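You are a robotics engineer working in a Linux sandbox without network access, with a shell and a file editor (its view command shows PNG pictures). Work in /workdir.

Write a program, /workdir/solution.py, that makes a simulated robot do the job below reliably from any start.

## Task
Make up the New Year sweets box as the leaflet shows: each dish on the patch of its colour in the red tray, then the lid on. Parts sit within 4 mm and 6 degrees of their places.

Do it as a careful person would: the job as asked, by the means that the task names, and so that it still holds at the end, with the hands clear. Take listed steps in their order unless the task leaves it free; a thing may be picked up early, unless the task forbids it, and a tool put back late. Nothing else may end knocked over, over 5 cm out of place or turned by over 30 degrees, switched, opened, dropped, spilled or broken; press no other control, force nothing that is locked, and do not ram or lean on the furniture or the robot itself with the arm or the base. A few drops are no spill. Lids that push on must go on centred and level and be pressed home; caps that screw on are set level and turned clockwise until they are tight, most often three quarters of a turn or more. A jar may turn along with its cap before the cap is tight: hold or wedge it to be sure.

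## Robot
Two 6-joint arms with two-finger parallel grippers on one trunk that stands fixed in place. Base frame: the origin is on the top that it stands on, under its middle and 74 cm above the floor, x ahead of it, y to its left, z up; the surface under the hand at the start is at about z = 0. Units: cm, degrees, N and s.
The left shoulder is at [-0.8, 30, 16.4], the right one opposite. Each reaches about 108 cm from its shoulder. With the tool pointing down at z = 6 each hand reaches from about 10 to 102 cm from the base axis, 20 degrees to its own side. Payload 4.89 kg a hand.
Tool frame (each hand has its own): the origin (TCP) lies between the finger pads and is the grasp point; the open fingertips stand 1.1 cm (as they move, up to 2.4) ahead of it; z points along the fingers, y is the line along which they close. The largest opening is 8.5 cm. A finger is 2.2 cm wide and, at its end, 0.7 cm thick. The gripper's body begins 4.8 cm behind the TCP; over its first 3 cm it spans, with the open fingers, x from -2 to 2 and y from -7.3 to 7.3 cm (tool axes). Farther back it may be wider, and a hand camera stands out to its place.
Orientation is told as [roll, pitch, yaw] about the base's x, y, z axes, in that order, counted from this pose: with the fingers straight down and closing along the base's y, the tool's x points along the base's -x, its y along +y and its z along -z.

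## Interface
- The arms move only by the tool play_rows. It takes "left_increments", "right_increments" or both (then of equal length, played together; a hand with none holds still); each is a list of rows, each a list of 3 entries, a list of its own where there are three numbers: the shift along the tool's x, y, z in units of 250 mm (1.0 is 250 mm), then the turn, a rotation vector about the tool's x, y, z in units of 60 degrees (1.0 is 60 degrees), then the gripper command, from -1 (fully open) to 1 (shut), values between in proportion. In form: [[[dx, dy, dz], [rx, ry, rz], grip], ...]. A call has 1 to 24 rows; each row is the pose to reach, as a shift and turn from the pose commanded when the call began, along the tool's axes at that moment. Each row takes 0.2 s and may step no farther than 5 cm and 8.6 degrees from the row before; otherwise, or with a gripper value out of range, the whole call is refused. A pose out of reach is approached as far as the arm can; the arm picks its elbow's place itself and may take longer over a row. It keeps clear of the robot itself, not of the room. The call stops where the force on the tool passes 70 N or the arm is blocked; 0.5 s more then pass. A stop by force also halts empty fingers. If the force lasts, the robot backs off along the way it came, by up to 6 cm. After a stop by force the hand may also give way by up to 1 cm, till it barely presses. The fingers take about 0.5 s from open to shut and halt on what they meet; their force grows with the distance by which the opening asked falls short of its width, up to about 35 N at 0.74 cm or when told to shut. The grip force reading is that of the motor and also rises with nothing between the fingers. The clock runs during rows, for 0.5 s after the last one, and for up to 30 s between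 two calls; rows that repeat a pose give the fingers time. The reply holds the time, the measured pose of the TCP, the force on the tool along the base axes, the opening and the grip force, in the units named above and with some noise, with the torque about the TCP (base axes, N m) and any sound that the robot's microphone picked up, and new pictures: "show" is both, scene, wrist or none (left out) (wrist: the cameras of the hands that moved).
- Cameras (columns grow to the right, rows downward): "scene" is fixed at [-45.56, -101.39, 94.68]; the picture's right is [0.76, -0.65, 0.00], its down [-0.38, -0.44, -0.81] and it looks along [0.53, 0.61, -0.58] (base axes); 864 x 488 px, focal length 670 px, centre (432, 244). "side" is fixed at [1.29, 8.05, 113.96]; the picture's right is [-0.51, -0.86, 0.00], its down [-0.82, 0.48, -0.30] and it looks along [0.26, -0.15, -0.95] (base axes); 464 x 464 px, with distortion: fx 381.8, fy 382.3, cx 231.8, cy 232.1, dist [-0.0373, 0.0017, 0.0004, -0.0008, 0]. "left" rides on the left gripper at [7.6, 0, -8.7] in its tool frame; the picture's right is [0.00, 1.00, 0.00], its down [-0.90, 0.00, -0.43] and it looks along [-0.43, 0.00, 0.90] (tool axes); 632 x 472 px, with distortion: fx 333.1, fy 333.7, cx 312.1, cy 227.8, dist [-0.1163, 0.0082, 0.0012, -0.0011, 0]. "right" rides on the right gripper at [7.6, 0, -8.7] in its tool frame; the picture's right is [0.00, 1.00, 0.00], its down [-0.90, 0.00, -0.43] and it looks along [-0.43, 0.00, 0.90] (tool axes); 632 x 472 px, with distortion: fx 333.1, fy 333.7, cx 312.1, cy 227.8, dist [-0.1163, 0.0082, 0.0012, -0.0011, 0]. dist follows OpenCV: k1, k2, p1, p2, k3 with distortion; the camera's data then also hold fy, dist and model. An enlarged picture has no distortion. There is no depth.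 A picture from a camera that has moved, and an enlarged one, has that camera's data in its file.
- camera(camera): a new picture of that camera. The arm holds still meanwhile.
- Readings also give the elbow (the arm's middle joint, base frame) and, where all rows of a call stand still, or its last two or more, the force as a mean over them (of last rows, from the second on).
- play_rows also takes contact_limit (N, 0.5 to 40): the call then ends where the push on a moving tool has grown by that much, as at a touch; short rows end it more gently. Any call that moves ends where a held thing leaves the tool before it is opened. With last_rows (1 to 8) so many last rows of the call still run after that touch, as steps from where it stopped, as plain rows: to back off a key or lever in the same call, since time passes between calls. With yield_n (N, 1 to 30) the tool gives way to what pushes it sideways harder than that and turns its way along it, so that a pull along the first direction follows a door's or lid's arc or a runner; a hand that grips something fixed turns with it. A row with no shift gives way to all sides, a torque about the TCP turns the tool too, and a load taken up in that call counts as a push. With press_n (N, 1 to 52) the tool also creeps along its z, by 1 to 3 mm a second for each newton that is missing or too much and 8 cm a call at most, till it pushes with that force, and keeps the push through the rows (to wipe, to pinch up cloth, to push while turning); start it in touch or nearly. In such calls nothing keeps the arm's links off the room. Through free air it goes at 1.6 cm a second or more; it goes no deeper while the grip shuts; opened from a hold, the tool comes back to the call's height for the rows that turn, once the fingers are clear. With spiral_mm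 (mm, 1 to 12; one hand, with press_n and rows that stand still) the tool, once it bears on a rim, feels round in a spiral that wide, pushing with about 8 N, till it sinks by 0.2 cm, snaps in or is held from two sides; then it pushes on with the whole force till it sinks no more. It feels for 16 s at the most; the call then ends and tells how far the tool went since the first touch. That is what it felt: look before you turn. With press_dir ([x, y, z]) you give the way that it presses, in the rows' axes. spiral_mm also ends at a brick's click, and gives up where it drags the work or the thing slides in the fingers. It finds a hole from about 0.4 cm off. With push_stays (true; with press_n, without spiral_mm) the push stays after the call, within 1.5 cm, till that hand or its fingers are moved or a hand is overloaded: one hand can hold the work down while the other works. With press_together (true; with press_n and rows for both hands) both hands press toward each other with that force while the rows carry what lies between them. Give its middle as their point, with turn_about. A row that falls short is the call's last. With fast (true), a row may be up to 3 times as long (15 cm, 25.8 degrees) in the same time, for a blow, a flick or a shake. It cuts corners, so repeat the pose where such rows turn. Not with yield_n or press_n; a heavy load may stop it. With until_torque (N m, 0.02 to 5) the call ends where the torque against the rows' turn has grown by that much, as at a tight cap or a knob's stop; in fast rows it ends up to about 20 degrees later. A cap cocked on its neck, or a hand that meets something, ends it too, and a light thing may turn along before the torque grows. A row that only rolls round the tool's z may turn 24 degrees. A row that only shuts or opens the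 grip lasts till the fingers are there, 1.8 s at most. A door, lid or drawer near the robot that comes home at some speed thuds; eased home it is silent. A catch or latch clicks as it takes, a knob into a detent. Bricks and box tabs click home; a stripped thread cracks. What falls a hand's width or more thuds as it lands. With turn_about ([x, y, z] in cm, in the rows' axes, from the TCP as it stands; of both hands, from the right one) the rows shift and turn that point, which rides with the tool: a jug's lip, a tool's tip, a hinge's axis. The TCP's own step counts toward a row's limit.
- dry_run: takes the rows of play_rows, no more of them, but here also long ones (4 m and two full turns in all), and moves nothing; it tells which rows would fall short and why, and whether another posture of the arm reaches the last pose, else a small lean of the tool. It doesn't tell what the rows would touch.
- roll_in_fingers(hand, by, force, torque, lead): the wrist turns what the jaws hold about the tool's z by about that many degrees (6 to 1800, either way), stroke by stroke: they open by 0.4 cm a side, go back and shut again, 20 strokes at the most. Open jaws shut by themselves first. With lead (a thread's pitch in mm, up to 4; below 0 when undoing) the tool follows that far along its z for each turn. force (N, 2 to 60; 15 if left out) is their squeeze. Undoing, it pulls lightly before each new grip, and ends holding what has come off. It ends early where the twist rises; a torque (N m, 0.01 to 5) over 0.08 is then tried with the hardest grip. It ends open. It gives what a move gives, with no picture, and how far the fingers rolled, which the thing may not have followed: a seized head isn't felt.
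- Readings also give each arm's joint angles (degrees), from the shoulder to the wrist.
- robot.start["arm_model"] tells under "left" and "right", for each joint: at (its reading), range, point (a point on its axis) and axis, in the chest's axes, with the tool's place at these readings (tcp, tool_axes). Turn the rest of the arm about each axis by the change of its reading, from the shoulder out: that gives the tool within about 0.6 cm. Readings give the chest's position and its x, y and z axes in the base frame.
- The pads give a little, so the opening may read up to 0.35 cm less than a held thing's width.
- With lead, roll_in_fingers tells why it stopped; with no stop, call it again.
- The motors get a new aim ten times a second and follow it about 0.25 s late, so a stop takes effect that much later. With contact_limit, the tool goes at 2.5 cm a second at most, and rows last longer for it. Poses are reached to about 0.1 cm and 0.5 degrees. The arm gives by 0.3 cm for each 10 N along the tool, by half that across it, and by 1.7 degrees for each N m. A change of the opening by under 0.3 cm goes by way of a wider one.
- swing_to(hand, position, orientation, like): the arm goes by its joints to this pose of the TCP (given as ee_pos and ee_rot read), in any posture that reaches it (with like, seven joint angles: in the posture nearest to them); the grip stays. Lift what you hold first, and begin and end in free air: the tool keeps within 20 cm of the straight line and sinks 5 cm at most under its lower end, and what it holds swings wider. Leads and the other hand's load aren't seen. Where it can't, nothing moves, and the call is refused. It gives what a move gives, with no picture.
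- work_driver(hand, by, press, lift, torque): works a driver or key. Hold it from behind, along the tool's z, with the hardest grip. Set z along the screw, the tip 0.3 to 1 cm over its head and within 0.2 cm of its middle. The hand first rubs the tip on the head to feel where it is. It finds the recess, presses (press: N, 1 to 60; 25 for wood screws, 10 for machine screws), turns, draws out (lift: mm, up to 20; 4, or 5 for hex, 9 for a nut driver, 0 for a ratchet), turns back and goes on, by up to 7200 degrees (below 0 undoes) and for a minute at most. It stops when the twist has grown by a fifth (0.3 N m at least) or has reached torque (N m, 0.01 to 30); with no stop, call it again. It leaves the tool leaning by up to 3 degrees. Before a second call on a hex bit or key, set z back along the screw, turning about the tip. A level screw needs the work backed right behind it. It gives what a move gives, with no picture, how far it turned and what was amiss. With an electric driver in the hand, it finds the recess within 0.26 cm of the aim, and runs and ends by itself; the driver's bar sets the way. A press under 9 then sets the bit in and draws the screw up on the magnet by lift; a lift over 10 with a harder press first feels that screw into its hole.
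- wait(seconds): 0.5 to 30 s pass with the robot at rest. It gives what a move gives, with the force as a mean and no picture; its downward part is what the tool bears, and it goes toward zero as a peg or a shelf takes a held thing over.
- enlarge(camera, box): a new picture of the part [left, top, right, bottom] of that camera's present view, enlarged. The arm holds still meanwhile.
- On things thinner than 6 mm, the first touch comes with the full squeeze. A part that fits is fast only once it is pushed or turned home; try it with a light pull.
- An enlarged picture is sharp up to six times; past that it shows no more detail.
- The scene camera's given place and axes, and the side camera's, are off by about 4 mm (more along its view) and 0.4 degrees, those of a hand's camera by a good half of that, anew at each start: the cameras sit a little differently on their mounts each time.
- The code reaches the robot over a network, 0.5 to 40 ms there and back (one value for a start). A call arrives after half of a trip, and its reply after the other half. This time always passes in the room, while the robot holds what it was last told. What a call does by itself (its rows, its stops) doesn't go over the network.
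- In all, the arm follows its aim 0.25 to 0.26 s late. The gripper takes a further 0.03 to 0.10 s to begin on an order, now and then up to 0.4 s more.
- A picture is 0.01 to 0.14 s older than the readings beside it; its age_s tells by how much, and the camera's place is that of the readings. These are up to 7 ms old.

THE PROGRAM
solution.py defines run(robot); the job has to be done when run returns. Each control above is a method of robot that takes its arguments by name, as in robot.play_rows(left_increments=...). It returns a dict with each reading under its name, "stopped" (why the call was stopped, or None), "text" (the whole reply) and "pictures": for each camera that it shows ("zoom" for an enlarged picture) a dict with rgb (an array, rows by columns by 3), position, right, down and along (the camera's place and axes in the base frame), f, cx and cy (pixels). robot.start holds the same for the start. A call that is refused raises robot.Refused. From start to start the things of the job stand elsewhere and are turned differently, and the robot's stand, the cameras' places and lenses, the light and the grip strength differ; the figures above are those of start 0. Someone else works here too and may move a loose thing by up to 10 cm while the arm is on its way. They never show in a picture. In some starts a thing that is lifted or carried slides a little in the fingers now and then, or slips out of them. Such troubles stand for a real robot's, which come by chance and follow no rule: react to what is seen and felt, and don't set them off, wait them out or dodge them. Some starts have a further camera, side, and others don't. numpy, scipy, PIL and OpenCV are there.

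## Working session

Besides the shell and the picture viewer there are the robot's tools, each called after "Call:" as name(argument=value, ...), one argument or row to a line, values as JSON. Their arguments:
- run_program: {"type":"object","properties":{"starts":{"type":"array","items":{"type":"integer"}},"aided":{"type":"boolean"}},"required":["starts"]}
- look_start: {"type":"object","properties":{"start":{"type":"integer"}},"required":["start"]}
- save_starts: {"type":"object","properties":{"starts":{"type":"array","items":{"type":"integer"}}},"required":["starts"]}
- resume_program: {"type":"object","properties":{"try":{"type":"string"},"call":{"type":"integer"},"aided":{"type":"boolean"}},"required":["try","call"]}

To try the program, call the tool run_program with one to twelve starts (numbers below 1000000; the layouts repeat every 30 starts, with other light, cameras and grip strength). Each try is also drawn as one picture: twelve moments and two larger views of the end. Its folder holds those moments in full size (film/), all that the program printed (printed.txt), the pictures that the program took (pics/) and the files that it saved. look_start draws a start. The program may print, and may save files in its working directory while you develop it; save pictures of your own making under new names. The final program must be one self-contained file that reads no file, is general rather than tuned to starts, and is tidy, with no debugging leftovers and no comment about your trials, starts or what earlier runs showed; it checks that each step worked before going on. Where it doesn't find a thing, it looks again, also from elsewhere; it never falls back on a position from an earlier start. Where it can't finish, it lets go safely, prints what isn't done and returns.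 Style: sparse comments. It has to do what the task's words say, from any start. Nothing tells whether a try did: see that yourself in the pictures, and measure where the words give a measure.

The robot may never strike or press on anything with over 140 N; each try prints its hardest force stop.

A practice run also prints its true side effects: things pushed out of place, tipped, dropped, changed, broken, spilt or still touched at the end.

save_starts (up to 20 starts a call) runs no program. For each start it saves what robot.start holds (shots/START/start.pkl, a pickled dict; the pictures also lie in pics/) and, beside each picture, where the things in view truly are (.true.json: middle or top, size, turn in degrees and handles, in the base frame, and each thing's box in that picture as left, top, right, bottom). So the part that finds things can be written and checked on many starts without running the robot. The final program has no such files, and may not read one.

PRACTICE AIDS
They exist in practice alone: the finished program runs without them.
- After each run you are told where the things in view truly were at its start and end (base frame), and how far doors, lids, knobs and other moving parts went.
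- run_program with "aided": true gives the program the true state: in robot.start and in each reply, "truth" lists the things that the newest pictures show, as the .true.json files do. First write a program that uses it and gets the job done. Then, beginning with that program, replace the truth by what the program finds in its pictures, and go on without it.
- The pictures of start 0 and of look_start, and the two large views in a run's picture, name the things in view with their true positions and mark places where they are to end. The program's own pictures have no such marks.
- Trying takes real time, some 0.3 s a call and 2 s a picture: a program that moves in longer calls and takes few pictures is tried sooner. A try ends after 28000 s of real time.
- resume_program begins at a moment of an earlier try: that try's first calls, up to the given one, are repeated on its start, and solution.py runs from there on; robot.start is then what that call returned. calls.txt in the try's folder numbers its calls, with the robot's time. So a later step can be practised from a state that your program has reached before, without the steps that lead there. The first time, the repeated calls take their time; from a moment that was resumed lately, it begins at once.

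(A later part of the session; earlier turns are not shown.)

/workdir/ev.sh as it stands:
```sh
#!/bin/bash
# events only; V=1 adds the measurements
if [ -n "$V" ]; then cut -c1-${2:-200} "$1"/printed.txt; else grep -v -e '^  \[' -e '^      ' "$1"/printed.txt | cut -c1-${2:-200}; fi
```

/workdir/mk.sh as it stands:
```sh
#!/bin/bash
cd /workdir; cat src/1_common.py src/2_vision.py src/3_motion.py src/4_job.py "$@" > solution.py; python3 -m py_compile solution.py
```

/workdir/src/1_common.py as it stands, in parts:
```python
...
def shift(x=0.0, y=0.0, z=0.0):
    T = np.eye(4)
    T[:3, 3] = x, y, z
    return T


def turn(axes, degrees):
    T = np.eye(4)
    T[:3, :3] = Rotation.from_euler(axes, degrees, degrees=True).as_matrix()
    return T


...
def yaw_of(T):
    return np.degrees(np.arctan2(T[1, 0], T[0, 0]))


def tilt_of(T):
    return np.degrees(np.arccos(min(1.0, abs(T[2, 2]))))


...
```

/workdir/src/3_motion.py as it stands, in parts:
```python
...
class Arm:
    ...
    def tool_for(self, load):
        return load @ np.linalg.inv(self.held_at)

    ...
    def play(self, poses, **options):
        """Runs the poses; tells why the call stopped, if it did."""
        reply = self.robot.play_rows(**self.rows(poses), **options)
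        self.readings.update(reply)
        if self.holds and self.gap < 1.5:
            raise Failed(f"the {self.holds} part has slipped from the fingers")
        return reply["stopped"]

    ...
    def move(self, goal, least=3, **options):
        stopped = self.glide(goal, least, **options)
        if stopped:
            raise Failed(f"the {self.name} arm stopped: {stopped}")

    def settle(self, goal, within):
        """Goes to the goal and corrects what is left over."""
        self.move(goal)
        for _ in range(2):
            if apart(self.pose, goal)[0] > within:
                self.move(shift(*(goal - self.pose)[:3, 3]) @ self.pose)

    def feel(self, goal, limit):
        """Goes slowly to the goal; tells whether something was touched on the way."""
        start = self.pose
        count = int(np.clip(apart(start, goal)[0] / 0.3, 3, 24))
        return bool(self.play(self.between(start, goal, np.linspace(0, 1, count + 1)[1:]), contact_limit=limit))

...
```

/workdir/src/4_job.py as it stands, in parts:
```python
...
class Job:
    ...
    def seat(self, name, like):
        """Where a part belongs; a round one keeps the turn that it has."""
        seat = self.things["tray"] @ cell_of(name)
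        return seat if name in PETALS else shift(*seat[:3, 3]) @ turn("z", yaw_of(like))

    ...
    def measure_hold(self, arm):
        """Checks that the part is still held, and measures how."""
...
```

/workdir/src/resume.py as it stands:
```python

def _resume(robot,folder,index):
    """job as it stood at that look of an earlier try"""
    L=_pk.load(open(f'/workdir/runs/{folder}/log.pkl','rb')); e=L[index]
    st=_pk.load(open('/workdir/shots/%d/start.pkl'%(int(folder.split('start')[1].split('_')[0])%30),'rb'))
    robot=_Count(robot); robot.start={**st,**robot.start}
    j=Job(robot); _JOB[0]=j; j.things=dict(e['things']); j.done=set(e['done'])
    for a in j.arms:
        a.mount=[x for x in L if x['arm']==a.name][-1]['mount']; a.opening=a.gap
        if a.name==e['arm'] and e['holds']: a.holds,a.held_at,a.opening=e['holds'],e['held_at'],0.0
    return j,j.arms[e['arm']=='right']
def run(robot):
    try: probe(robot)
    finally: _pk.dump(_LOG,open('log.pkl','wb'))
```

```bash
cd /workdir && V=1 ./ev.sh runs/018_start22 220 | tail -150
```

```text
survey [] t=2
  [0] t=7 call 7 look left work/survey/tour [38.  30.8 34. ] gap 8.54
  [1] t=13 call 10 look left work/survey/tour [34.1 12.  34. ] gap 8.54
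  [2] t=18 call 13 look left work/survey/tour [25.9 12.  32. ] gap 8.54
  [3] t=23 call 16 look left work/survey/tour [36.1 33.2 32. ] gap 8.54
  [4] t=31 call 21 look right work/survey/tour [ 38.2 -31.1  33.7] gap 8.51
  [5] t=35 call 24 look right work/survey/tour [ 33.8 -12.   34.2] gap 8.51
  [6] t=40 call 27 look right work/survey/tour [ 26.  -11.9  32.2] gap 8.51
calibrate [] t=40
  [7] t=47 call 30 look right run/work/calibrate [32.2  1.8 26.6] gap 8.51
  [8] t=52 call 33 look right run/work/calibrate [33.7  4.6 12.7] gap 8.51
  [9] t=60 call 36 look right run/work/calibrate [35.6  2.1 12.8] gap 8.51
  [10] t=65 call 39 look right run/work/calibrate [33.3 -1.3 12.8] gap 8.51
  [11] t=76 call 44 look left run/work/calibrate [32.4  1.5 26.5] gap 8.54
  [12] t=82 call 47 look left run/work/calibrate [32.8 -1.2 13.1] gap 8.54
  [13] t=88 call 50 look left run/work/calibrate [35.   2.2 12.8] gap 8.54
  [14] t=94 call 53 look left run/work/calibrate [32.8  4.8 12.8] gap 8.54
   tray [32.04  2.02]  ERR [ 0.04  0.02 -0.  ] yaw -0.0 tilt 0.0/0 leaflet [49.23  8.77] corner [74. 61.] [array([ 0.14,  0.24, -0.43, -0.1 ,  0.08, -0.06]), array([ 0.32, -0.07, -0.3 ,  0.16, -0.1 ,  0.01])]
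pick ['purple'] t=94
  [15] t=117 call 59 look left advance/pick/confirm [37.4 32.8 11.3] gap 7.24
      saw purple [37.9  33.07  0.  ] yaw -162.1 tilt 0.0  off seat 36.98 90.1  ERR [-0.02 -0.    0.  ] yaw -0.1 tilt 0.0/0
  [16] t=120 call 61 look left advance/pick/confirm [37.9 33.   6. ] gap 7.24
      saw purple [38.71 38.49  0.  ] yaw -154.1 tilt 0.0  off seat 42.46 82.1  ERR [-0.21 -1.07  0.  ] yaw -0.1 tilt 0.0/0
the purple part lies otherwise than it had been seen
pick ['purple'] t=124
  [17] t=128 call 68 look left advance/pick/confirm [39.  38.4 11.4] gap 7.25
      saw purple [39.1  41.26  0.  ] yaw -154.0 tilt 0.0  off seat 45.25 82.0  ERR [-0.02 -0.    0.  ] yaw -0.0 tilt 0.0/0
the purple part lies otherwise than it had been seen
pick ['purple'] t=128
  [18] t=133 call 73 look left advance/pick/confirm [39.1 41.2 11.4] gap 7.25
      saw purple [39.1  41.23 -0.  ] yaw -153.9 tilt 0.0  off seat 45.23 81.9  ERR [-0.02 -0.03 -0.  ] yaw 0.1 tilt 0.0/0
  [19] t=136 call 75 look left advance/pick/confirm [39.1 41.   6. ] gap 7.25
      saw purple [39.12 41.23  0.  ] yaw -154.0 tilt 0.0  off seat 45.22 82.0  ERR [-0.01 -0.04  0.  ] yaw 0.0 tilt 0.0/0
place ['left', 'purple'] t=142
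  [20] t=144 call 80 look left advance/place/measure_hold [39.  41.3  5. ] gap 5.6
      held purple change [ 0.04  0.07 -0.01] 0.9 vs seat [-41.13  18.77   0.55] yaw -81.0 tilt 0.4 tray [32.04  2.02] -0.0  ERR [-0.07  0.06  0.05] yaw -0.0 tilt 0.4/0
    play left to [46.   32.    9.58] at [46.18 31.66  9.39] [] F [0.2, -0.8, -1.1] M [-0.04, 0.01, -0.01] gap 5.6  []
  [21] t=154 call 86 look left place/carry/measure_hold [ 36.2 -10.9   9.7] gap 5.6
      held purple change [-0.    0.06  0.  ] 0.4 vs seat [7.62 0.16 5.25] yaw -0.2 tilt 0.6 tray [32.03  2.1 ] -0.0  ERR [ 0.04 -0.02  0.05] yaw -0.2 tilt 0.6/1
  [22] t=156 call 88 look left place/carry/measure_hold [ 36.  -10.8   7.2] gap 5.6
      held purple change [ 0.02 -0.02 -0.01] 0.1 vs seat [ 7.44 -0.13  2.76] yaw 0.2 tilt 0.2 tray [32.02  2.1 ] -0.0  ERR [ 0.02 -0.05  0.05] yaw 0.2 tilt 0.2/0
  [23] t=157 call 90 look left advance/place/measure_hold [33.8 -3.9  7.2] gap 5.6
      held purple change [-0.01 -0.03 -0.02] 0.2 vs seat [ 0.17 -0.1   2.71] yaw 0.3 tilt 0.3 tray [32.    2.04] -0.1  ERR [-0.01  0.02  0.01] yaw 0.3 tilt 0.3/0
  [24] t=159 call 92 look left place/down/measure_hold [33.8 -3.4  7.1] gap 5.6
      held purple change [-0.    0.07  0.03] 0.1 vs seat [-0.25  0.09  2.65] yaw -0.3 tilt 0.2 tray [32.04  2.07] -0.0  ERR [-0.03  0.01  0.05] yaw -0.3 tilt 0.2/0
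aim -0.15 0 0 from [-0.03 -0.03  2.13 -0.31] to [-0.12 -0.01  0.1   0.29] False
  [25] t=165 call 97 look left place/down/measure_hold [33.7 -3.6  4.6] gap 5.6
      held purple change [-0.02 -0.04  0.02] 0.2 vs seat [-0.12 -0.02  0.13] yaw 0.3 tilt 0.1 tray [31.98  2.07] 0.2  ERR [-0.03 -0.04  0.02] yaw 0.4 tilt 0.1/0
  [26] t=168 call 100 look left place/down/measure_hold [33.9 -3.8  7. ] gap 5.6
      held purple change [-0.01 -0.02  0.01] 0.3 vs seat [0.15 0.03 2.58] yaw 0.2 tilt 0.1 tray [32.01  2.09] -0.0  ERR [0.01 0.03 0.08] yaw 0.2 tilt 0.1/0
      touch left to [33.81 -3.8   4.63] at [33.82 -3.77  5.28] ['contact_limit'] F [-0.8, 1.6, -0.6] M [-0.04, 0.02, 0.04] gap 5.6 stopped in row 6 (left hand): the force on the tool changed by as much []
aim 0.1 0 0 from [ 0.04 -0.01  2.18  0.23] to [ 0.07  0.01  0.85 -0.27] True
  [27] t=174 call 105 look left place/down/measure_hold [33.8 -3.8  5.3] gap 5.6
      held purple change [ 0.01  0.01 -0.01] 0.2 vs seat [0.04 0.02 0.84] yaw -0.1 tilt 0.1 tray [32.02  2.05] -0.1  ERR [-0.03 -0.01  0.04] yaw -0.2 tilt 0.1/0
  [28] t=176 call 108 look left place/down/measure_hold [34.  -3.8  7. ] gap 5.6
      held purple change [ 0.03  0.03 -0.  ] 0.1 vs seat [0.19 0.15 2.58] yaw -0.2 tilt 0.2 tray [32.06  2.05] -0.0  ERR [-0.03 -0.    0.08] yaw -0.2 tilt 0.2/0
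      touch left to [33.86 -3.91  4.65] at [33.92 -3.85  5.63] ['contact_limit'] F [-0.2, 1.3, 0.3] M [0.05, 0.05, 0.02] gap 5.6 stopped in row 5 (left hand): the force on the tool changed by as much []
aim 0.2 0 0 from [ 0.2  -0.01  2.06  0.25] to [0.14 0.07 1.18 0.25] True
  [29] t=182 call 113 look left place/down/measure_hold [33.9 -3.8  5.6] gap 5.6
      held purple change [-0.04 -0.04 -0.  ] 0.1 vs seat [0.1  0.05 1.18] yaw 0.2 tilt 0.4 tray [32.04  2.06] -0.0  ERR [-0.05  0.04  0.08] yaw 0.2 tilt 0.4/0
  [30] t=185 call 116 look left place/down/measure_hold [33.7 -3.5  7.1] gap 5.6
      held purple change [ 0.  0. -0.] 0.1 vs seat [-0.25 -0.01  2.64] yaw -0.1 tilt 0.2 tray [32.01  2.03] -0.2  ERR [-0.07 -0.06  0.04] yaw -0.3 tilt 0.2/0
      touch left to [33.69 -3.49  4.65] at [33.62 -3.51  5.28] ['contact_limit'] F [-0.7, -0.3, -1.0] M [0.01, 0.02, -0.03] gap 5.6 stopped in row 6 (left hand): the force on the tool changed by as much []
aim -0.3 0 0 from [-0.25  0.02  2.1  -0.14] to [-0.31 -0.08  0.83 -0.14] True
  [31] t=188 call 119 look left place/down/measure_hold [33.6 -3.5  5.3] gap 5.6
      held purple change [-0.   -0.01 -0.01] 0.3 vs seat [-0.3  -0.1   0.82] yaw -0.1 tilt 0.4 tray [32.    2.05] -0.1  ERR [-0.06 -0.04  0.02] yaw -0.2 tilt 0.4/0
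  [32] t=191 call 122 look left place/down/measure_hold [33.7 -3.3  7.1] gap 5.6
      held purple change [ 0.02  0.04 -0.01] 0.2 vs seat [-0.43  0.1   2.67] yaw 0.4 tilt 0.3 tray [32.02  2.03] -0.2  ERR [-0.01 -0.06  0.07] yaw 0.2 tilt 0.3/0
      touch left to [33.62 -3.33  4.67] at [33.67 -3.38  5.4 ] ['contact_limit'] F [0.6, 0.0, 0.7] M [0.01, -0.01, -0.02] gap 5.6 stopped in row 6 (left hand): the force on the tool changed by as much []
aim -0.45 0 0 from [-0.43 -0.07  2.13 -0.11] to [-0.38  0.05  0.93 -0.11] True
  [33] t=197 call 127 look left place/down/measure_hold [33.7 -3.4  5.4] gap 5.6
      held purple change [-0.   -0.02  0.03] 0.2 vs seat [-0.38  0.    0.96] yaw -0.1 tilt 0.1 tray [32.04  2.05] -0.2  ERR [ 0.03 -0.02  0.06] yaw -0.2 tilt 0.1/0
  [34] t=200 call 130 look left place/down/measure_hold [34.  -3.6  6.9] gap 5.6
      held purple change [ 0.01  0.02 -0.02] 0.2 vs seat [-0.08  0.3   2.48] yaw -0.3 tilt 0.2 tray [32.05  2.05] -0.0  ERR [ 0.03 -0.    0.08] yaw -0.3 tilt 0.2/0
      touch left to [34.   -3.57  4.66] at [33.95 -3.55  5.24] ['contact_limit'] F [-0.8, -0.9, 0.2] M [-0.04, 0.02, 0.0] gap 5.6 stopped in row 6 (left hand): the force on the tool changed by as much []
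aim -0.1 0.25 0 from [-0.03  0.27  2.07  0.25] to [-0.14  0.19  0.78 -0.05] True
  [35] t=205 call 135 look left place/down/measure_hold [34.  -3.6  5.2] gap 5.6
      held purple change [-0.03 -0.04  0.01] 0.3 vs seat [-0.14  0.17  0.79] yaw 0.0 tilt 0.4 tray [32.02  2.07] 0.0  ERR [-0.02  0.03  0.1 ] yaw 0.0 tilt 0.4/0
  [36] t=208 call 138 look left place/down/measure_hold [33.6 -3.8  7.2] gap 5.6
      held purple change [0.02 0.02 0.  ] 0.2 vs seat [ 0.06 -0.18  2.8 ] yaw 0.2 tilt 0.3 tray [32.03  2.06] -0.0  ERR [-0.01  0.03  0.1 ] yaw 0.1 tilt 0.3/0
      touch left to [33.52 -3.72  4.64] at [33.56 -3.81  5.47] ['contact_limit'] F [0.0, 0.2, -0.5] M [-0.01, -0.03, -0.04] gap 5.6 stopped in row 6 (left hand): the force on the tool changed by as much []
aim -0.1 -0.25 0 from [-0.07 -0.24  2.07 -0.33] to [-0.02 -0.27  1.03  0.17] True
  [37] t=214 call 143 look left place/down/measure_hold [33.6 -3.8  5.5] gap 5.6
      held purple change [-0.02 -0.01 -0.01] 0.3 vs seat [-0.05 -0.25  1.01] yaw 0.3 tilt 0.6 tray [32.01  2.05] -0.1  ERR [-0.01 -0.02  0.12] yaw 0.2 tilt 0.6/0
  [38] t=217 call 146 look left place/down/measure_hold [33.8 -3.6  7. ] gap 5.6
      held purple change [ 0.    0.   -0.03] 0.2 vs seat [-0.11  0.01  2.56] yaw 2.0 tilt 0.3 tray [32.01  2.06] -0.0  ERR [0.   0.04 0.06] yaw -0.0 tilt 0.3/0
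      touch left to [33.77 -3.65  4.68] at [33.81 -3.68  5.47] ['contact_limit'] F [0.2, 0.6, -0.5] M [0.05, -0.03, 0.03] gap 5.6 stopped in row 5 (left hand): the force on the tool changed by as much []
aim -0.1 0 2.5 from [-0.11 -0.    2.14  2.5 ] to [-0.05  0.02  0.98  3.  ] True
  [39] t=220 call 149 look left place/down/measure_hold [33.8 -3.7  5.5] gap 5.6
      held purple change [0.05 0.03 0.05] 0.1 vs seat [-0.02  0.03  1.03] yaw 2.8 tilt 0.2 tray [32.01  2.04] 0.2  ERR [-0.02 -0.05  0.04] yaw -0.0 tilt 0.2/0
  [40] t=224 call 152 look left place/down/measure_hold [33.7 -3.6  7.1] gap 5.6
      held purple change [-0.04  0.02 -0.01] 0.1 vs seat [-0.16 -0.04  2.65] yaw 0.2 tilt 0.2 tray [32.03  2.05] -0.0  ERR [-0.03 -0.03  0.05] yaw 0.2 tilt 0.2/0
      touch left to [33.74 -3.66  4.64] at [33.77 -3.83  5.1 ] ['contact_limit'] F [0.0, -0.2, -1.2] M [0.0, 0.0, 0.02] gap 5.6 stopped in row 6 (left hand): the force on the tool changed by as much []
aim -0.1 0 0 from [-0.18 -0.    2.09 -0.26] to [ 0.08 -0.03  0.66 -0.27] True
  [41] t=230 call 157 look left place/down/measure_hold [33.8 -3.8  5.1] gap 5.6
      held purple change [-0.01 -0.02 -0.  ] 0.3 vs seat [-0.03 -0.08  0.66] yaw -0.3 tilt 0.2 tray [32.07  1.97] 0.1  ERR [0.03 0.05 0.06] yaw -0.2 tilt 0.2/0
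      touch left to [34.06 -4.49  4.69] at [33.81 -3.87  4.96] ['contact_limit'] F [0.0, 0.4, -1.9] M [-0.01, -0.03, 0.01] gap 5.6 stopped in row 2 (left hand): the force on the tool changed by as much []
side 0.7 0 [ 0.   -0.05  0.52 -0.34] True [0.0, 0.4, -1.9]
  [42] t=231 call 159 look left advance/place/measure_hold [33.8 -3.9  5. ] gap 5.6
      held purple change [ 0.04 -0.04 -0.02] 0.3 vs seat [-0.11 -0.09  0.5 ] yaw -0.3 tilt 0.2 tray [32.1   1.82] 0.2  ERR [ 0.04 -0.03  0.01] yaw -0.1 tilt 0.2/0
      touch left to [33.67 -3.17  4.71] at [33.93 -3.76  4.96] ['contact_limit'] F [-0.7, 0.3, -0.4] M [0.02, 0.0, -0.01] gap 5.6 stopped in row 3 (left hand): the force on the tool changed by as much []
side -0.8 0 [-0.15  0.08  0.5   0.26] True [-0.7, 0.3, -0.4]
  [43] t=233 call 161 look left advance/place/measure_hold [33.9 -3.8  5. ] gap 5.6
      held purple change [-0.01  0.03 -0.03] 0.2 vs seat [0.01 0.03 0.48] yaw 0.1 tilt 0.2 tray [32.11  2.01] 0.3  ERR [-0.01 -0.01  0.08] yaw 0.3 tilt 0.2/0
      touch left to [34.76 -3.47  4.73] at [34.01 -3.66  4.95] ['contact_limit'] F [0.3, 0.5, -1.1] M [0.0, -0.02, 0.01] gap 5.6 stopped in row 3 (left hand): the force on the tool changed by as much []
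side 0 0.9 [-0.05  0.13  0.47 -0.04] True [0.3, 0.5, -1.1]
  [44] t=235 call 163 look left advance/place/measure_hold [34.  -3.7  5. ] gap 5.6
      held purple change [-0.01  0.03 -0.  ] 0.2 vs seat [-0.04 -0.15  0.46] yaw -0.4 tilt 0.3 tray [32.35  2.11] 0.8  ERR [-0.01  0.01  0.07] yaw 0.4 tilt 0.3/0
      touch left to [33.33 -3.96  4.74] at [33.78 -3.82  4.89] ['contact_limit'] F [-0.5, 0.4, -0.7] M [0.0, 0.01, 0.02] gap 5.6 stopped in row 3 (left hand): the force on the tool changed by as much []
side 0 -0.9 [ 0.03 -0.42  0.4  -0.41] True [-0.5, 0.4, -0.7]
  [45] t=237 call 165 look left advance/place/measure_hold [33.8 -3.8  4.9] gap 5.6
      held purple change [-0.02 -0.01  0.03] 0.1 vs seat [-0.03 -0.16  0.43] yaw 0.3 tilt 0.3 tray [32.18  2.01] 0.2  ERR [ 0.05 -0.03  0.04] yaw 0.4 tilt 0.3/0
real 412 s cpu 85 s looks 46
```

```bash
cd /workdir && V=1 ./ev.sh runs/016_start6 200 | grep -n -e place -e held -e touch -e play -e saw | head -220
```

```text
22:      saw purple [18.12 29.46 -0.  ] yaw -3.9 tilt 0.0  off seat 28.01 68.1  ERR [ 0.04 -0.03 -0.  ] yaw 0.1 tilt 0.0/0
23:      touch left to [18.42 28.99  5.5 ] at [18.64 28.91  6.14] ['contact_limit'] F [0.7, -0.1, 1.0] M [-0.01, 0.0, 0.01] gap 0.0 stopped in row 4 (left hand): the force on the tool changed by as much 
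24:    play left to [14.5  13.46  6.14] at [14.55 13.55  6.13] ['press_n', 'press_dir'] F [1.1, 0.9, 4.2] M [0.11, 0.06, -0.04] gap 0.0  []
26:      saw purple [14.11 14.07 -0.  ] yaw -3.8 tilt 0.0  off seat 21.22 68.1  ERR [ 0.03 -0.02 -0.  ] yaw 0.2 tilt 0.0/0
29:      saw purple [14.12 14.03  0.  ] yaw -4.0 tilt 0.0  off seat 21.20 68.0  ERR [ 0.03 -0.06  0.  ] yaw -0.0 tilt 0.0/0
31:      saw purple [14.11 14.07  0.  ] yaw -4.1 tilt 0.0  off seat 21.22 67.9  ERR [ 0.03 -0.03  0.  ] yaw -0.1 tilt 0.0/0
32:place ['left', 'purple'] t=152
33:  [19] t=153 call 79 look left advance/place/measure_hold [14.1 14.1  5. ] gap 5.61
34:      held purple change [ 0.01 -0.02  0.09] 0.5 vs seat [-13.55 -16.38   0.62] yaw 67.5 tilt 0.1  ERR [-0.01  0.01  0.02] yaw 0.5 tilt 0.1/0
35:    play left to [30.   -8.    9.48] at [15.89 11.91  9.43] [] F [-0.8, 0.7, 0.3] M [-0.01, 0.03, -0.01] gap 0.0 stopped in row 4 (left hand): the held thing left the tool; the comman []
40:      saw purple [14.45 14.5  -0.  ] yaw -1.1 tilt 0.0  off seat 21.07 70.9  ERR [-0.03  0.   -0.  ] yaw -0.1 tilt 0.0/0
43:      saw purple [14.45 14.54  0.  ] yaw -1.3 tilt 0.0  off seat 21.09 70.6  ERR [-0.04  0.04  0.  ] yaw -0.3 tilt 0.0/0
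45:      saw purple [14.45 14.5  -0.  ] yaw -1.3 tilt 0.0  off seat 21.08 70.7  ERR [-0.04  0.   -0.  ] yaw -0.3 tilt 0.0/0
46:place ['left', 'purple'] t=183
47:  [23] t=184 call 98 look left advance/place/measure_hold [14.4 14.5  5.2] gap 5.6
48:      held purple change [ 0.05 -0.03 -0.2 ] 0.6 vs seat [-13.83 -15.96   0.54] yaw 69.8 tilt 0.2  ERR [-0.    0.01 -0.06] yaw -0.2 tilt 0.2/0
49:  [24] t=191 call 104 look left place/carry/measure_hold [36.2 -0.9  9.8] gap 5.6
50:      held purple change [-0.05 -0.03  0.04] 0.2 vs seat [7.47 0.   5.12] yaw 0.2 tilt 0.3  ERR [ 0.02 -0.04  0.02] yaw 0.2 tilt 0.3/0
51:  [25] t=192 call 106 look left place/carry/measure_hold [36.2 -1.   7.5] gap 5.6
52:      held purple change [ 0.01 -0.01  0.03] 0.2 vs seat [ 7.63 -0.03  2.88] yaw -0.3 tilt 0.6  ERR [-0.05  0.02 -0.02] yaw -0.3 tilt 0.6/0
53:  [26] t=194 call 108 look left place/insert/measure_hold [33.7  6.3  7.6] gap 5.6
54:      held purple change [-0.01  0.03 -0.06] 0.2 vs seat [-0.11 -0.19  2.92] yaw 0.1 tilt 0.4  ERR [0.01 0.01 0.02] yaw 0.2 tilt 0.4/1
55:      touch left to [33.9   6.25  4.27] at [33.98  6.31  5.69] ['contact_limit'] F [-0.2, 0.3, -1.2] M [0.02, -0.03, 0.02] gap 5.6 stopped in row 6 (left hand): the force on the tool changed by as muc
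56:  [27] t=200 call 113 look left place/insert/measure_hold [34.   6.3  5.7] gap 5.6
57:      held purple change [-0.01 -0.03  0.04] 0.2 vs seat [-0.05  0.08  1.06] yaw -0.4 tilt 0.3  ERR [-0.02  0.03  0.06] yaw -0.4 tilt 0.3/0
58:    play left to [33.98  6.31  5.69] at [33.64  6.34  4.67] ['press_n', 'spiral_mm'] F [0.9, -1.7, 0.1] M [-0.01, 0.03, 0.01] gap 5.6 stopped in row 4 (left hand): it sank and bears again, or is held 
60:  [28] t=206 call 115 look left place/insert/measure_hold [33.6  6.3  4.7] gap 5.6
61:      held purple change [ 0.01  0.04 -0.  ] 0.2 vs seat [-0.13 -0.17  0.04] yaw 0.4 tilt 0.8  ERR [-0.01  0.06  0.04] yaw 0.5 tilt 0.8/1
62:  [29] t=209 call 118 look left work/advance/place [33.5  6.2 12.2] gap 6.4
63:      saw purple [33.62  6.37  0.6 ] yaw -71.8 tilt 0.0  off seat 0.24 0.2  ERR [-0.    0.05  0.  ] yaw 0.2 tilt 0.0/0
67:      saw yellow [23.57 49.11 -0.  ] yaw -156.3 tilt 0.0  off seat 33.05 131.7  ERR [-0.05  0.05 -0.  ] yaw -0.3 tilt 0.0/0
68:      touch left to [22.86 48.72  5.69] at [22.73 48.67  6.4 ] ['contact_limit'] F [0.5, 0.3, -0.2] M [0.03, 0.0, -0.02] gap 0.01 stopped in row 5 (left hand): the force on the tool changed by as much
69:    play left to [34.32 45.56  6.4 ] at [34.39 45.52  6.39] ['press_n', 'press_dir'] F [-1.6, 0.6, 4.2] M [0.01, 0.02, -0.01] gap 0.01  []
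71:      saw yellow [35.25 46.01  0.  ] yaw -156.4 tilt 0.0  off seat 28.35 131.6  ERR [0.03 0.04 0.  ] yaw -0.4 tilt 0.0/0
74:      saw yellow [35.23 45.97 -0.  ] yaw -156.3 tilt 0.0  off seat 28.31 131.7  ERR [ 0.  0. -0.] yaw -0.3 tilt 0.0/0
76:      saw yellow [35.18 45.97  0.  ] yaw -156.3 tilt 0.0  off seat 28.30 131.6  ERR [-0.04 -0.    0.  ] yaw -0.3 tilt 0.0/0
77:place ['left', 'yellow'] t=254
78:  [34] t=255 call 140 look left advance/place/measure_hold [35.3 46.   5.1] gap 5.58
79:      held yellow change [ 0.04  0.02 -0.1 ] 0.3 vs seat [27.32  7.31  0.58] yaw 132.2 tilt 0.3  ERR [ 0.01 -0.02 -0.03] yaw 0.3 tilt 0.3/0
80:    play left to [22.   24.    9.67] at [21.87 23.75  9.89] [] F [0.5, 0.3, -0.5] M [0.03, 0.0, 0.04] gap 0.01 stopped in row 14 (left hand): the held thing left the tool; the comma []
85:      saw yellow [24.39 28.11 -0.  ] yaw 151.3 tilt 0.0  off seat 14.07 79.3  ERR [-0.04  0.07 -0.  ] yaw 0.3 tilt 0.0/0
88:      saw yellow [24.36 28.05 -0.  ] yaw 151.2 tilt 0.0  off seat 14.05 79.2  ERR [-0.07  0.01 -0.  ] yaw 0.2 tilt 0.0/0
90:      saw yellow [24.34 28.07  0.  ] yaw 151.2 tilt 0.0  off seat 14.07 79.2  ERR [-0.08  0.03  0.  ] yaw 0.2 tilt 0.0/0
91:place ['right', 'yellow'] t=292
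92:  [38] t=293 call 162 look right advance/place/measure_hold [24.3 28.1  4.9] gap 5.6
93:      held yellow change [ 0.06 -0.04  0.01] 1.1 vs seat [ 6.98 12.32  0.41] yaw 78.0 tilt 0.1  ERR [-0.05  0.01  0.01] yaw 0.0 tilt 0.1/0
94:  [39] t=299 call 166 look right place/insert/measure_hold [33.8 17.7  9.4] gap 5.6
95:      held yellow change [-0.07 -0.07  0.02] 0.4 vs seat [-0.05 -0.04  4.99] yaw 0.1 tilt 0.1  ERR [ 0.04 -0.04 -0.01] yaw 0.2 tilt 0.1/0
96:  [40] t=303 call 169 look right place/insert/measure_hold [33.8 17.8  7. ] gap 5.6
97:      held yellow change [0.04 0.11 0.07] 0.7 vs seat [0.12 0.05 2.64] yaw -0.1 tilt 0.6  ERR [-0.08  0.04  0.04] yaw -0.0 tilt 0.6/0
98:      touch right to [33.81 17.75  3.97] at [33.68 17.69  4.45] ['contact_limit'] F [-0.1, -0.5, 0.0] M [0.03, 0.01, 0.01] gap 5.6 stopped in row 8 (right hand): the force on the tool changed by as mu
99:  [41] t=308 call 173 look right place/insert/measure_hold [33.7 17.7  4.4] gap 5.6
100:      held yellow change [-0.06  0.   -0.  ] 0.7 vs seat [-0.15  0.11  0.08] yaw -0.3 tilt 0.6  ERR [-0.12  0.02  0.08] yaw -0.3 tilt 0.6/0
101:  [42] t=310 call 176 look right work/advance/place [33.8 17.8 11.9] gap 6.35
102:      saw yellow [33.79 17.59  0.6 ] yaw 71.5 tilt 0.0  off seat 0.12 0.6  ERR [-0.04  0.01  0.  ] yaw -0.5 tilt 0.0/0
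106:      saw pink [13.28 -5.01  0.  ] yaw -41.6 tilt 0.0  off seat 30.01 41.6  ERR [ 0.01 -0.06  0.  ] yaw 0.4 tilt 0.0/0
107:      touch right to [13.5  -5.21  5.47] at [13.46 -5.28  6.19] ['contact_limit'] F [0.4, 0.1, 1.7] M [0.0, -0.05, 0.02] gap 0.0 stopped in row 5 (right hand): the force on the tool changed by as muc 
108:    play right to [17.46 -5.28  6.19] at [17.38 -5.26  6.17] ['press_n', 'press_dir'] F [-1.2, -0.2, 3.6] M [-0.02, 0.02, -0.01] gap 0.0  []
109:    play right to [17.47 -5.28 14.57] at [17.18 -5.25 14.24] [] F [-0.5, 0.0, 0.3] M [0.01, 0.0, -0.02] gap 0.0  []
111:      saw pink [17.05 -5.06 -0.  ] yaw -41.5 tilt 0.0  off seat 27.02 41.5  ERR [-0.02 -0.1  -0.  ] yaw 0.5 tilt 0.0/0
113:    play right to [17.09 -5.09 12.  ] at [17.43 -5.04 12.25] [] F [0.0, 0.0, -0.2] M [0.0, -0.03, 0.0] gap 7.2  []
115:      saw pink [17.04 -4.98 -0.  ] yaw -41.5 tilt 0.0  off seat 26.97 41.6  ERR [-0.02 -0.03 -0.  ] yaw 0.5 tilt 0.0/0
117:      saw pink [17.06 -5.02  0.  ] yaw -41.7 tilt 0.0  off seat 26.98 41.7  ERR [-0.   -0.07  0.  ] yaw 0.3 tilt 0.0/0
118:place ['right', 'pink'] t=347
119:  [47] t=348 call 199 look right advance/place/measure_hold [17.  -5.   5.1] gap 5.59
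120:      held pink change [ 0.03  0.12 -0.09] 1.8 vs seat [-20.91 -16.93   0.53] yaw -39.7 tilt 0.3  ERR [0.02 0.   0.03] yaw 0.3 tilt 0.3/0
121:  [48] t=355 call 205 look right place/carry/measure_hold [45.2 12.   9.4] gap 5.59
122:      held pink change [-0.03 -0.    0.01] 0.2 vs seat [7.16 0.1  4.9 ] yaw -0.1 tilt 0.2  ERR [-0.04 -0.01 -0.  ] yaw -0.1 tilt 0.2/0
123:  [49] t=356 call 207 look right place/carry/measure_hold [45.5 11.9  7.5] gap 5.59
124:      held pink change [ 0.01  0.01 -0.  ] 0.2 vs seat [ 7.45 -0.    2.92] yaw -0.1 tilt 0.3  ERR [ 0.05 -0.01  0.02] yaw -0.1 tilt 0.3/0
125:  [50] t=358 call 209 look right place/insert/measure_hold [38.2 11.9  7.4] gap 5.59
126:      held pink change [-0.04 -0.01 -0.01] 0.2 vs seat [ 0.1  -0.04  2.79] yaw 0.4 tilt 0.6  ERR [ 0.02 -0.03 -0.01] yaw 0.4 tilt 0.6/1
127:      touch right to [38.07 11.88  4.16] at [38.13 11.88  5.89] ['contact_limit'] F [-0.2, 0.5, -0.5] M [0.04, 0.03, 0.02] gap 5.59 stopped in row 5 (right hand): the force on the tool changed by as m
128:  [51] t=363 call 214 look right place/insert/measure_hold [38.1 11.9  5.9] gap 5.59
129:      held pink change [ 0.03 -0.    0.  ] 0.2 vs seat [0.09 0.   1.33] yaw -0.1 tilt 0.4  ERR [-0.   -0.01  0.03] yaw -0.1 tilt 0.4/0
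130:    play right to [38.13 11.88  5.89] at [37.94 11.78  4.58] ['press_n', 'spiral_mm'] F [0.7, 0.5, -1.2] M [0.01, -0.01, 0.0] gap 5.59 stopped in row 4 (right hand): it sank and bears again, or is hel
132:  [52] t=367 call 216 look right place/insert/measure_hold [37.9 11.8  4.6] gap 5.59
133:      held pink change [-0.03  0.08 -0.04] 0.4 vs seat [-0.13 -0.03 -0.02] yaw 0.4 tilt 0.5  ERR [-0.02  0.05 -0.02] yaw 0.4 tilt 0.5/0
134:  [53] t=370 call 219 look right work/advance/place [37.9 11.7 12. ] gap 6.39
135:      saw pink [37.86 11.87  0.6 ] yaw 0.3 tilt 0.0  off seat 0.18 0.3  ERR [-0.03 -0.03  0.  ] yaw 0.3 tilt 0.0/0
138:      saw blue [ 23.95 -24.54   0.  ] yaw 178.8 tilt 0.0  off seat 33.17 37.2  ERR [-0.07  0.06  0.  ] yaw 0.8 tilt 0.0/0
140:      saw blue [ 23.97 -24.59   0.  ] yaw 178.4 tilt 0.0  off seat 33.22 37.6  ERR [-0.05  0.01  0.  ] yaw 0.4 tilt 0.0/0
141:place ['left', 'blue'] t=401
142:  [56] t=402 call 234 look left advance/place/measure_hold [ 23.8 -24.6   4.9] gap 5.6
143:      held blue change [-0.01 -0.04  0.21] 0.3 vs seat [22.06 24.79  0.66] yaw -38.1 tilt 0.2  ERR [-0.03  0.04 -0.04] yaw -0.1 tilt 0.2/0
144:  [57] t=407 call 238 look left place/carry/measure_hold [21.1  4.1  9.1] gap 5.6
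145:      held blue change [-0.   -0.   -0.03] 0.3 vs seat [ 7.38 -0.03  4.85] yaw 0.1 tilt 0.3  ERR [ 0.03 -0.01  0.05] yaw 0.1 tilt 0.3/0
146:  [58] t=408 call 240 look left place/carry/measure_hold [21.   3.9  7.3] gap 5.6
147:      held blue change [ 0.02  0.   -0.  ] 0.0 vs seat [7.55 0.1  3.  ] yaw 0.0 tilt 0.5  ERR [0.04 0.   0.  ] yaw 0.0 tilt 0.5/1
148:  [59] t=410 call 242 look left place/insert/measure_hold [27.   8.3  7.1] gap 5.6
149:      held blue change [-0.01 -0.01  0.02] 0.1 vs seat [0.21 0.02 2.79] yaw -0.0 tilt 0.1  ERR [ 0.05 -0.02 -0.01] yaw 0.0 tilt 0.1/0
150:      touch left to [27.13  8.4   3.87] at [27.15  8.35  4.28] ['contact_limit'] F [-0.1, 0.2, -0.7] M [-0.03, -0.02, -0.02] gap 5.6 stopped in row 8 (left hand): the force on the tool changed by as m
151:  [60] t=416 call 247 look left place/insert/measure_hold [27.2  8.4  4.3] gap 5.6
152:      held blue change [-0.04 -0.02  0.01] 0.2 vs seat [-0.02  0.03  0.02] yaw 0.1 tilt 0.1  ERR [0.04 0.   0.02] yaw 0.1 tilt 0.1/0
153:  [61] t=418 call 250 look left work/advance/place [27.1  8.5 11.9] gap 6.39
154:      saw blue [27.18  8.43  0.6 ] yaw -144.0 tilt 0.0  off seat 0.06 0.1  ERR [ 0.05 -0.02  0.  ] yaw -0.0 tilt 0.0/0
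157:      saw green [36.13 29.6   0.  ] yaw -160.3 tilt 0.0  off seat 16.72 55.7  ERR [ 0.01 -0.07  0.  ] yaw -0.3 tilt 0.0/0
159:      saw green [36.11 29.59 -0.  ] yaw -160.6 tilt 0.0  off seat 16.70 55.4  ERR [-0.01 -0.08 -0.  ] yaw -0.6 tilt 0.0/0
160:place ['left', 'green'] t=444
161:  [64] t=445 call 265 look left advance/place/measure_hold [36.2 29.6  5.2] gap 5.59
162:      held green change [ 0.04 -0.06 -0.22] 0.4 vs seat [  0.97 -16.73   0.55] yaw 55.2 tilt 0.3  ERR [-0.04  0.05 -0.05] yaw 0.2 tilt 0.3/0
163:  [65] t=451 call 270 look left place/carry/measure_hold [21.  20.   9.9] gap 5.59
164:      held green change [-0.    0.02 -0.01] 0.3 vs seat [ 7.61 -0.1   5.18] yaw 0.1 tilt 0.3  ERR [ 0.01  0.01 -0.02] yaw 0.1 tilt 0.3/0
165:  [66] t=452 call 272 look left place/carry/measure_hold [21.  20.   7.6] gap 5.59
166:      held green change [-0.01 -0.01  0.02] 0.2 vs seat [ 7.57 -0.08  2.89] yaw -0.3 tilt 0.3  ERR [ 0.02 -0.01 -0.01] yaw -0.3 tilt 0.3/0
167:  [67] t=454 call 274 look left place/insert/measure_hold [27.1 15.4  7.4] gap 5.59
168:      held green change [ 0.05 -0.01 -0.01] 0.3 vs seat [0.01 0.08 2.69] yaw 0.1 tilt 0.3  ERR [-0.04  0.02 -0.01] yaw 0.1 tilt 0.3/0
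169:      touch left to [27.12 15.48  4.29] at [27.22 15.45  4.68] ['contact_limit'] F [0.1, 0.4, 0.1] M [0.02, -0.01, -0.01] gap 5.59 stopped in row 8 (left hand): the force on the tool changed by as muc
170:  [68] t=460 call 279 look left place/insert/measure_hold [27.2 15.4  4.7] gap 5.59
171:      held green change [-0.01 -0.18 -0.12] 1.5 vs seat [-0.12 -0.22 -0.12] yaw -0.7 tilt 1.5  ERR [ 0.1   0.14 -0.12] yaw -0.7 tilt 1.5/0
172:  [69] t=463 call 282 look left work/advance/place [27.1 15.6 12.4] gap 6.4
173:      saw green [27.25 15.43  0.6 ] yaw 143.8 tilt 0.0  off seat 0.14 0.2  ERR [ 0.02 -0.02  0.  ] yaw -0.2 tilt 0.0/0
176:      saw centre [39.23 54.57 -0.  ] yaw -0.0 tilt 0.0  off seat 43.19 0.0  ERR [ 0.03 -0.03 -0.  ] yaw -0.0 tilt 0.0/0
178:      saw centre [39.27 54.6   0.  ] yaw -0.0 tilt 0.0  off seat 43.23 0.0  ERR [0.07 0.   0.  ] yaw -0.0 tilt 0.0/0
179:place ['left', 'centre'] t=479
180:  [72] t=480 call 295 look left advance/place/measure_hold [39.3 54.5  5.9] gap 5.76
181:      held centre change [-0.06  0.03 -0.01] 0.3 vs seat [-42.58   7.18   0.58] yaw -0.0 tilt 0.2  ERR [ 0.02  0.05 -0.02] yaw -0.0 tilt 0.2/0
182:    play left to [31.94 11.95 10.41] at [35.96 36.18 10.63] [] F [-0.4, 0.0, -0.8] M [0.03, -0.04, 0.02] gap 0.02 stopped in row 9 (left hand): the held thing left the tool; the comman []
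187:      saw centre [37.76 52.6  -0.  ] yaw -90.1 tilt 0.0  off seat 41.02 0.0  ERR [-0.04  0.   -0.  ] yaw -0.0 tilt 0.0/0
190:      saw centre [37.76 52.6   0.  ] yaw -90.1 tilt 0.0  off seat 41.02 0.0  ERR [-0.04 -0.    0.  ] yaw -0.0 tilt 0.0/0
192:      saw centre [37.77 52.6   0.  ] yaw -90.1 tilt 0.0  off seat 41.01 0.0  ERR [-0.03 -0.    0.  ] yaw -0.0 tilt 0.0/0
193:place ['left', 'centre'] t=498
194:  [76] t=499 call 313 look left advance/place/measure_hold [37.8 52.6  6. ] gap 5.72
195:      held centre change [-0.08 -0.02 -0.09] 0.3 vs seat [-40.66   5.69   0.65] yaw 0.0 tilt 0.1  ERR [ 0.05  0.05 -0.05] yaw -0.0 tilt 0.1/0
196:  [77] t=505 call 318 look left place/insert/measure_hold [31.9 12.  10.2] gap 5.72
197:      held centre change [ 0.06 -0.   -0.47] 0.2 vs seat [ 0.   -0.1   4.39] yaw -0.0 tilt 0.1  ERR [-0.01 -0.   -0.01] yaw -0.0 tilt 0.1/0
198:  [78] t=508 call 321 look left place/insert/measure_hold [32.  11.9  8.4] gap 5.72
199:      held centre change [-0.04 -0.    0.05] 0.0 vs seat [ 0.05 -0.01  2.61] yaw 0.0 tilt 0.1  ERR [-0.02  0.05  0.01] yaw -0.0 tilt 0.1/0
200:  [79] t=512 call 325 look left place/insert/measure_hold [31.9 11.8  6.4] gap 5.72
201:      held centre change [ 0.03 -0.02 -0.  ] 0.2 vs seat [ 0.12 -0.09  0.56] yaw -0.0 tilt 0.2  ERR [ 0.01  0.08 -0.04] yaw -0.0 tilt 0.2/0
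202:  [80] t=514 call 328 look left work/advance/place [32.1 11.7 14. ] gap 6.68
203:      saw centre [31.94 11.92  0.6 ] yaw -90.1 tilt 0.0  off seat 0.09 0.0  ERR [ 0.04  0.02 -0.  ] yaw -0.0 tilt 0.0/0
206:      saw blue [27.12  8.38  0.6 ] yaw -143.4 tilt 0.0  off seat 0.09 0.5  ERR [-0.01 -0.07  0.  ] yaw 0.6 tilt 0.0/0
207:      saw centre [31.92 11.9   0.6 ] yaw -90.1 tilt 0.0  off seat 0.12 0.0  ERR [ 0.02 -0.    0.  ] yaw -0.0 tilt 0.0/0
208:      saw green [27.25 15.47  0.6 ] yaw 143.7 tilt 0.0  off seat 0.13 0.3  ERR [ 0.02  0.02 -0.  ] yaw -0.3 tilt 0.0/0
209:      saw pink [37.88 11.89  0.6 ] yaw 0.4 tilt 0.0  off seat 0.16 0.4  ERR [-0.01 -0.01  0.  ] yaw 0.4 tilt 0.0/0
210:      saw purple [33.61  6.33  0.6 ] yaw -71.9 tilt 0.0  off seat 0.24 0.1  ERR [-0.02  0.01  0.  ] yaw 0.1 tilt 0.0/0
211:      saw yellow [33.79 17.63  0.6 ] yaw 71.5 tilt 0.0  off seat 0.09 0.5  ERR [-0.04  0.05 -0.  ] yaw -0.5 tilt 0.0/0
214:      saw lid [ 44.34 -18.56   0.  ] yaw -0.0 tilt 0.0  off seat 32.96 0.0  ERR [-0.06 -0.06  0.  ] yaw 0.0 tilt 0.0/0
216:      saw lid [ 44.38 -18.57   0.  ] yaw -0.0 tilt 0.0  off seat 32.98 0.0  ERR [-0.02 -0.07  0.  ] yaw 0.0 tilt 0.0/0
217:place ['right', 'lid'] t=539
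218:  [84] t=540 call 345 look right advance/place/measure_hold [ 44.4 -18.5   8.7] gap 2.78
219:      held lid change [ 0.03 -0.04  0.01] 0.6 vs seat [30.5  12.31  0.49] yaw 0.0 tilt 0.7  ERR [-0.1   0.02 -0.01] yaw -0.0 tilt 0.7/0
220:  [85] t=545 call 349 look right place/insert/measure_hold [32.1 12.2 13.2] gap 2.78
221:      held lid change [-0.15 -0.15 -0.11] 1.7 vs seat [-0.41 -0.18  4.87] yaw 0.0 tilt 1.8  ERR [-0.12  0.01  0.07] yaw -0.0 tilt 1.8/3
222:  [86] t=548 call 352 look right place/insert/measure_hold [32.2 12.  10.7] gap 2.78
223:      held lid change [-0.03 -0.06 -0.06] 0.7 vs seat [ 0.11 -0.08  2.35] yaw 0.0 tilt 0.9  ERR [-0.14 -0.01  0.05] yaw -0.0 tilt 0.9/1
224:      touch right to [32.11 12.07  7.96] at [32.16 11.99  8.62] ['contact_limit'] F [-1.6, 0.9, -2.0] M [0.06, 0.06, -0.02] gap 2.78 stopped in row 8 (right hand): the force on the tool changed by as 
225:  [87] t=554 call 357 look right place/insert/measure_hold [32.2 12.   8.6] gap 2.78
226:      held lid change [-0.02  0.04  0.01] 0.3 vs seat [0.05 0.03 0.27] yaw -0.0 tilt 0.4  ERR [-0.07  0.03  0.07] yaw -0.0 tilt 0.4/1
227:    play right to [32.16 11.99  8.62] at [31.95 11.85  8.26] ['press_n', 'spiral_mm'] F [0.8, 0.3, 5.5] M [-0.03, 0.03, -0.12] gap 2.78  []
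229:  [88] t=572 call 359 look right place/insert/measure_hold [32.  11.8  8.3] gap 2.78
230:      held lid change [-0.03 -0.06  0.11] 0.4 vs seat [ 0.22 -0.08  0.02] yaw 0.0 tilt 0.6  ERR [-0.13 -0.01  0.02] yaw -0.0 tilt 0.6/0
231:    play right to [31.95 11.85  8.26] at [31.95 11.85  8.25] ['press_n', 'press_dir'] F [0.9, -0.9, 7.8] M [-0.04, -0.06, -0.07] gap 2.78  []
232:    play right to [31.73 12.1  15.75] at [31.88 12.05 15.38] [] F [0.1, -0.4, -0.6] M [-0.03, 0.01, 0.01] gap 3.57  []
233:  [89] t=576 call 363 look right work/advance/place [31.9 12.  15.4] gap 3.57
234:      saw lid [31.86 11.76  0.6 ] yaw -89.9 tilt 0.0  off seat 0.27 0.0  ERR [-0.04 -0.04  0.  ] yaw -0.0 tilt 0.0/0
```

```bash
cd /workdir && sed -n 84,94p runs/018_start22/calls.txt | cut -c1-200; cat > src/probe.py <<'EOF'

def probe(robot):
    j,a=_resume(robot,'018_start22',23); n='purple'
    j.measure_hold(a)
    def rel(): d=np.linalg.inv(j.seat(n,a.load))@a.load; return np.r_[d[:3,3],yaw_of(d),tilt_of(d)]
    def at(x,y,z,yaw=0): return a.tool_for(j.seat(n,a.load)@shift(x,y,z)@turn('z',yaw))
    def down(x,y,yaw,F,Y):
        a.move(at(x,y,2.6,yaw)); j.measure_hold(a); a.settle(at(x,y,2.1,yaw),0.05); r0=rel()
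        t=a.feel(at(x,y,0.0,yaw),3.0); print('aim',x,y,yaw,'from',r0,'to',rel(),t)
        for k in range(2):
            a.play([a.pose]*8,press_n=F,**({'yield_n':Y} if Y else {})); print('  pressed',F,Y,rel(),a.readings['time_s']); print(a.readings['text'][:300])
            if rel()[2]<0.15: break
        j.measure_hold(a)
    def up(): a.move(shift(z=2.6-rel()[2])@a.pose)
    for F,Y in ((6,1),(8,0)):
      for x,y,yaw in ((0.15,0,0),(-0.35,0,0),(-0.1,0.25,0),(-0.1,0,2.5),(0.3,-0.15,0)):
        down(x,y,yaw,F,Y); up()
EOF
./mk.sh src/dev.py src/probe.py src/resume.py
```

```text
84 151.3 s play_rows
85 153.7 s play_rows
86 153.7 s camera
87 155.5 s play_rows
88 155.5 s camera
89 157.2 s play_rows
90 157.2 s camera
91 159.0 s play_rows
92 159.0 s camera
93 160.9 s play_rows
94 162.0 s play_rows
```

Call:
resume_program(
  try="018_start22",
  call=90,
  aided=true,
)

```text
start 22: the program ran to its end; ended at 267 s after 90 calls; force stops 0; side effects: w petal purple is still touched; picture: runs/019_start22/film.png
truly, at the start (base frame, cm): pink petal dish middle [21.8, -24.5, 1.9], turned 104.0 degrees; yellow petal dish middle [26.9, 43.1, 1.9], turned 34.0 degrees; green petal dish middle [33.9, 20.2, 1.9], turned 126.0 degrees; blue petal dish middle [23.6, -43.4, 1.9], turned 178.0 degrees; purple petal dish middle [38.0, 33.1, 1.9], turned -162.0 degrees; round centre dish middle [53.0, 43.1, 1.9], turned -42.0 degrees; gift tray lid middle [49.5, -36.1, 3.6], turned 101.0 degrees; leaflet middle [58.7, 9.3, 13.3], turned -89.0 degrees; round gift tray middle [32.0, 2.0, 1.1], turned -90.0 degrees
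truly, at the end (base frame, cm): pink petal dish middle [21.8, -24.5, 1.9], turned 104.0 degrees; yellow petal dish middle [26.9, 43.1, 1.9], turned 34.0 degrees; green petal dish middle [33.9, 20.2, 1.9], turned 126.0 degrees; blue petal dish middle [23.6, -43.4, 1.9], turned 178.0 degrees; purple petal dish middle [34.1, -3.8, 4.6], turned -72.0 degrees; round centre dish middle [53.0, 43.1, 1.9], turned -42.0 degrees; gift tray lid middle [49.5, -36.1, 3.6], turned 101.0 degrees; round gift tray middle [32.2, 1.8, 1.1], turned -89.0 degrees; leaflet middle [58.7, 9.3, 13.3], turned -89.0 degrees
 F [-3.0, 2.7, 7.2] M [-0.02, 0.0, -0.21] gap 5.6  []
  pressed 8 0 [-0.04 -0.    0.02  2.47  0.18] 252.6
time_s: 252.6
left_ee_pos: [33.93, -3.72, 4.47]
left_ee_rot: [0.1, -0.2, 19.8]
left_contact_force: [-3.0, 2.7, 7.2]
left_mean force: [-1.83, 1.93, 2.73]
left_moment: [-0.02, 0.0, -0.21]
left_finger_gap: 5.6
left_grip_force: 25.5
left_joint angles: [44.2, 19.6, 0.0, 115.5, 135.1, 90.2, 64.0]
left_elb
  [18] t=253 call 79 look left probe/down/measure_hold [33.9 -3.7  4.5] gap 5.6
      held purple change [ 0.01 -0.03  0.01] 0.2 vs seat [-0.05 -0.06  0.04] yaw 2.2 tilt 0.3 tray [32.13  2.01] 0.6  ERR [-0.06  0.02  0.04] yaw -0.2 tilt 0.3/0
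  [19] t=255 call 82 look left probe/down/measure_hold [34.  -4.   7.1] gap 5.6
      held purple change [-0.02  0.01 -0.02] 0.2 vs seat [ 0.2  -0.13  2.63] yaw -0.1 tilt 0.3 tray [32.15  2.03] 0.7  ERR [-0.01  0.01  0.03] yaw -0.5 tilt 0.3/0
      touch left to [33.97 -4.07  4.45] at [33.96 -4.01  5.92] ['contact_limit'] F [0.3, 0.6, -0.4] M [0.02, 0.02, -0.02] gap 5.6 stopped in row 4 (left hand): the force on the tool changed by as much []
aim 0.3 -0.15 0 from [ 0.26 -0.27  2.21 -0.14  0.34] to [ 0.24 -0.14  1.47 -0.24  0.03] True
    play left to [33.96 -4.01  5.92] at [33.96 -3.94  4.72] ['press_n'] F [-1.4, 3.3, -0.5] M [0.06, 0.02, -0.03] gap 5.6  []
  pressed 8 0 [ 0.15 -0.11  0.27 -0.24  0.3 ] 262.9
time_s: 262.9
left_ee_pos: [33.96, -3.94, 4.72]
left_ee_rot: [0.3, -0.3, 17.5]
left_contact_force: [-1.4, 3.3, -0.5]
left_mean force: [-0.74, 4.1, 1.49]
left_moment: [0.06, 0.02, -0.03]
left_finger_gap: 5.6
left_grip_force: 25.3
left_joint angles: [44.4, 19.6, 0.0, 115.0, 134.4, 90.4, 61.9]
left_elb
    play left to [33.96 -3.94  4.72] at [33.95 -3.94  4.47] ['press_n'] F [-1.4, 2.9, 8.7] M [0.03, 0.03, -0.02] gap 5.6  []
  pressed 8 0 [ 0.17 -0.13  0.02 -0.24  0.03] 265.1
time_s: 265.1
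left_ee_pos: [33.95, -3.94, 4.47]
left_ee_rot: [0.0, -0.2, 17.5]
left_contact_force: [-1.4, 2.9, 8.7]
left_mean force: [-1.27, 2.0, 5.88]
left_moment: [0.03, 0.03, -0.02]
left_finger_gap: 5.6
left_grip_force: 25.7
left_joint angles: [44.3, 19.7, 0.0, 115.3, 135.2, 90.2, 61.9]
left_elbo
  [20] t=265 call 89 look left probe/down/measure_hold [34.  -3.9  4.5] gap 5.6
      held purple change [0.03 0.05 0.02] 0.3 vs seat [ 0.04 -0.12  0.04] yaw -0.4 tilt 0.2 tray [32.22  1.89] 1.0  ERR [0.03 0.01 0.05] yaw 0.6 tilt 0.2/0
    play left to [33.95 -3.94  7.03] at [34.1  -4.01  6.6 ] [] F [-1.1, 0.4, -0.9] M [-0.01, -0.01, 0.04] gap 5.6  []
```

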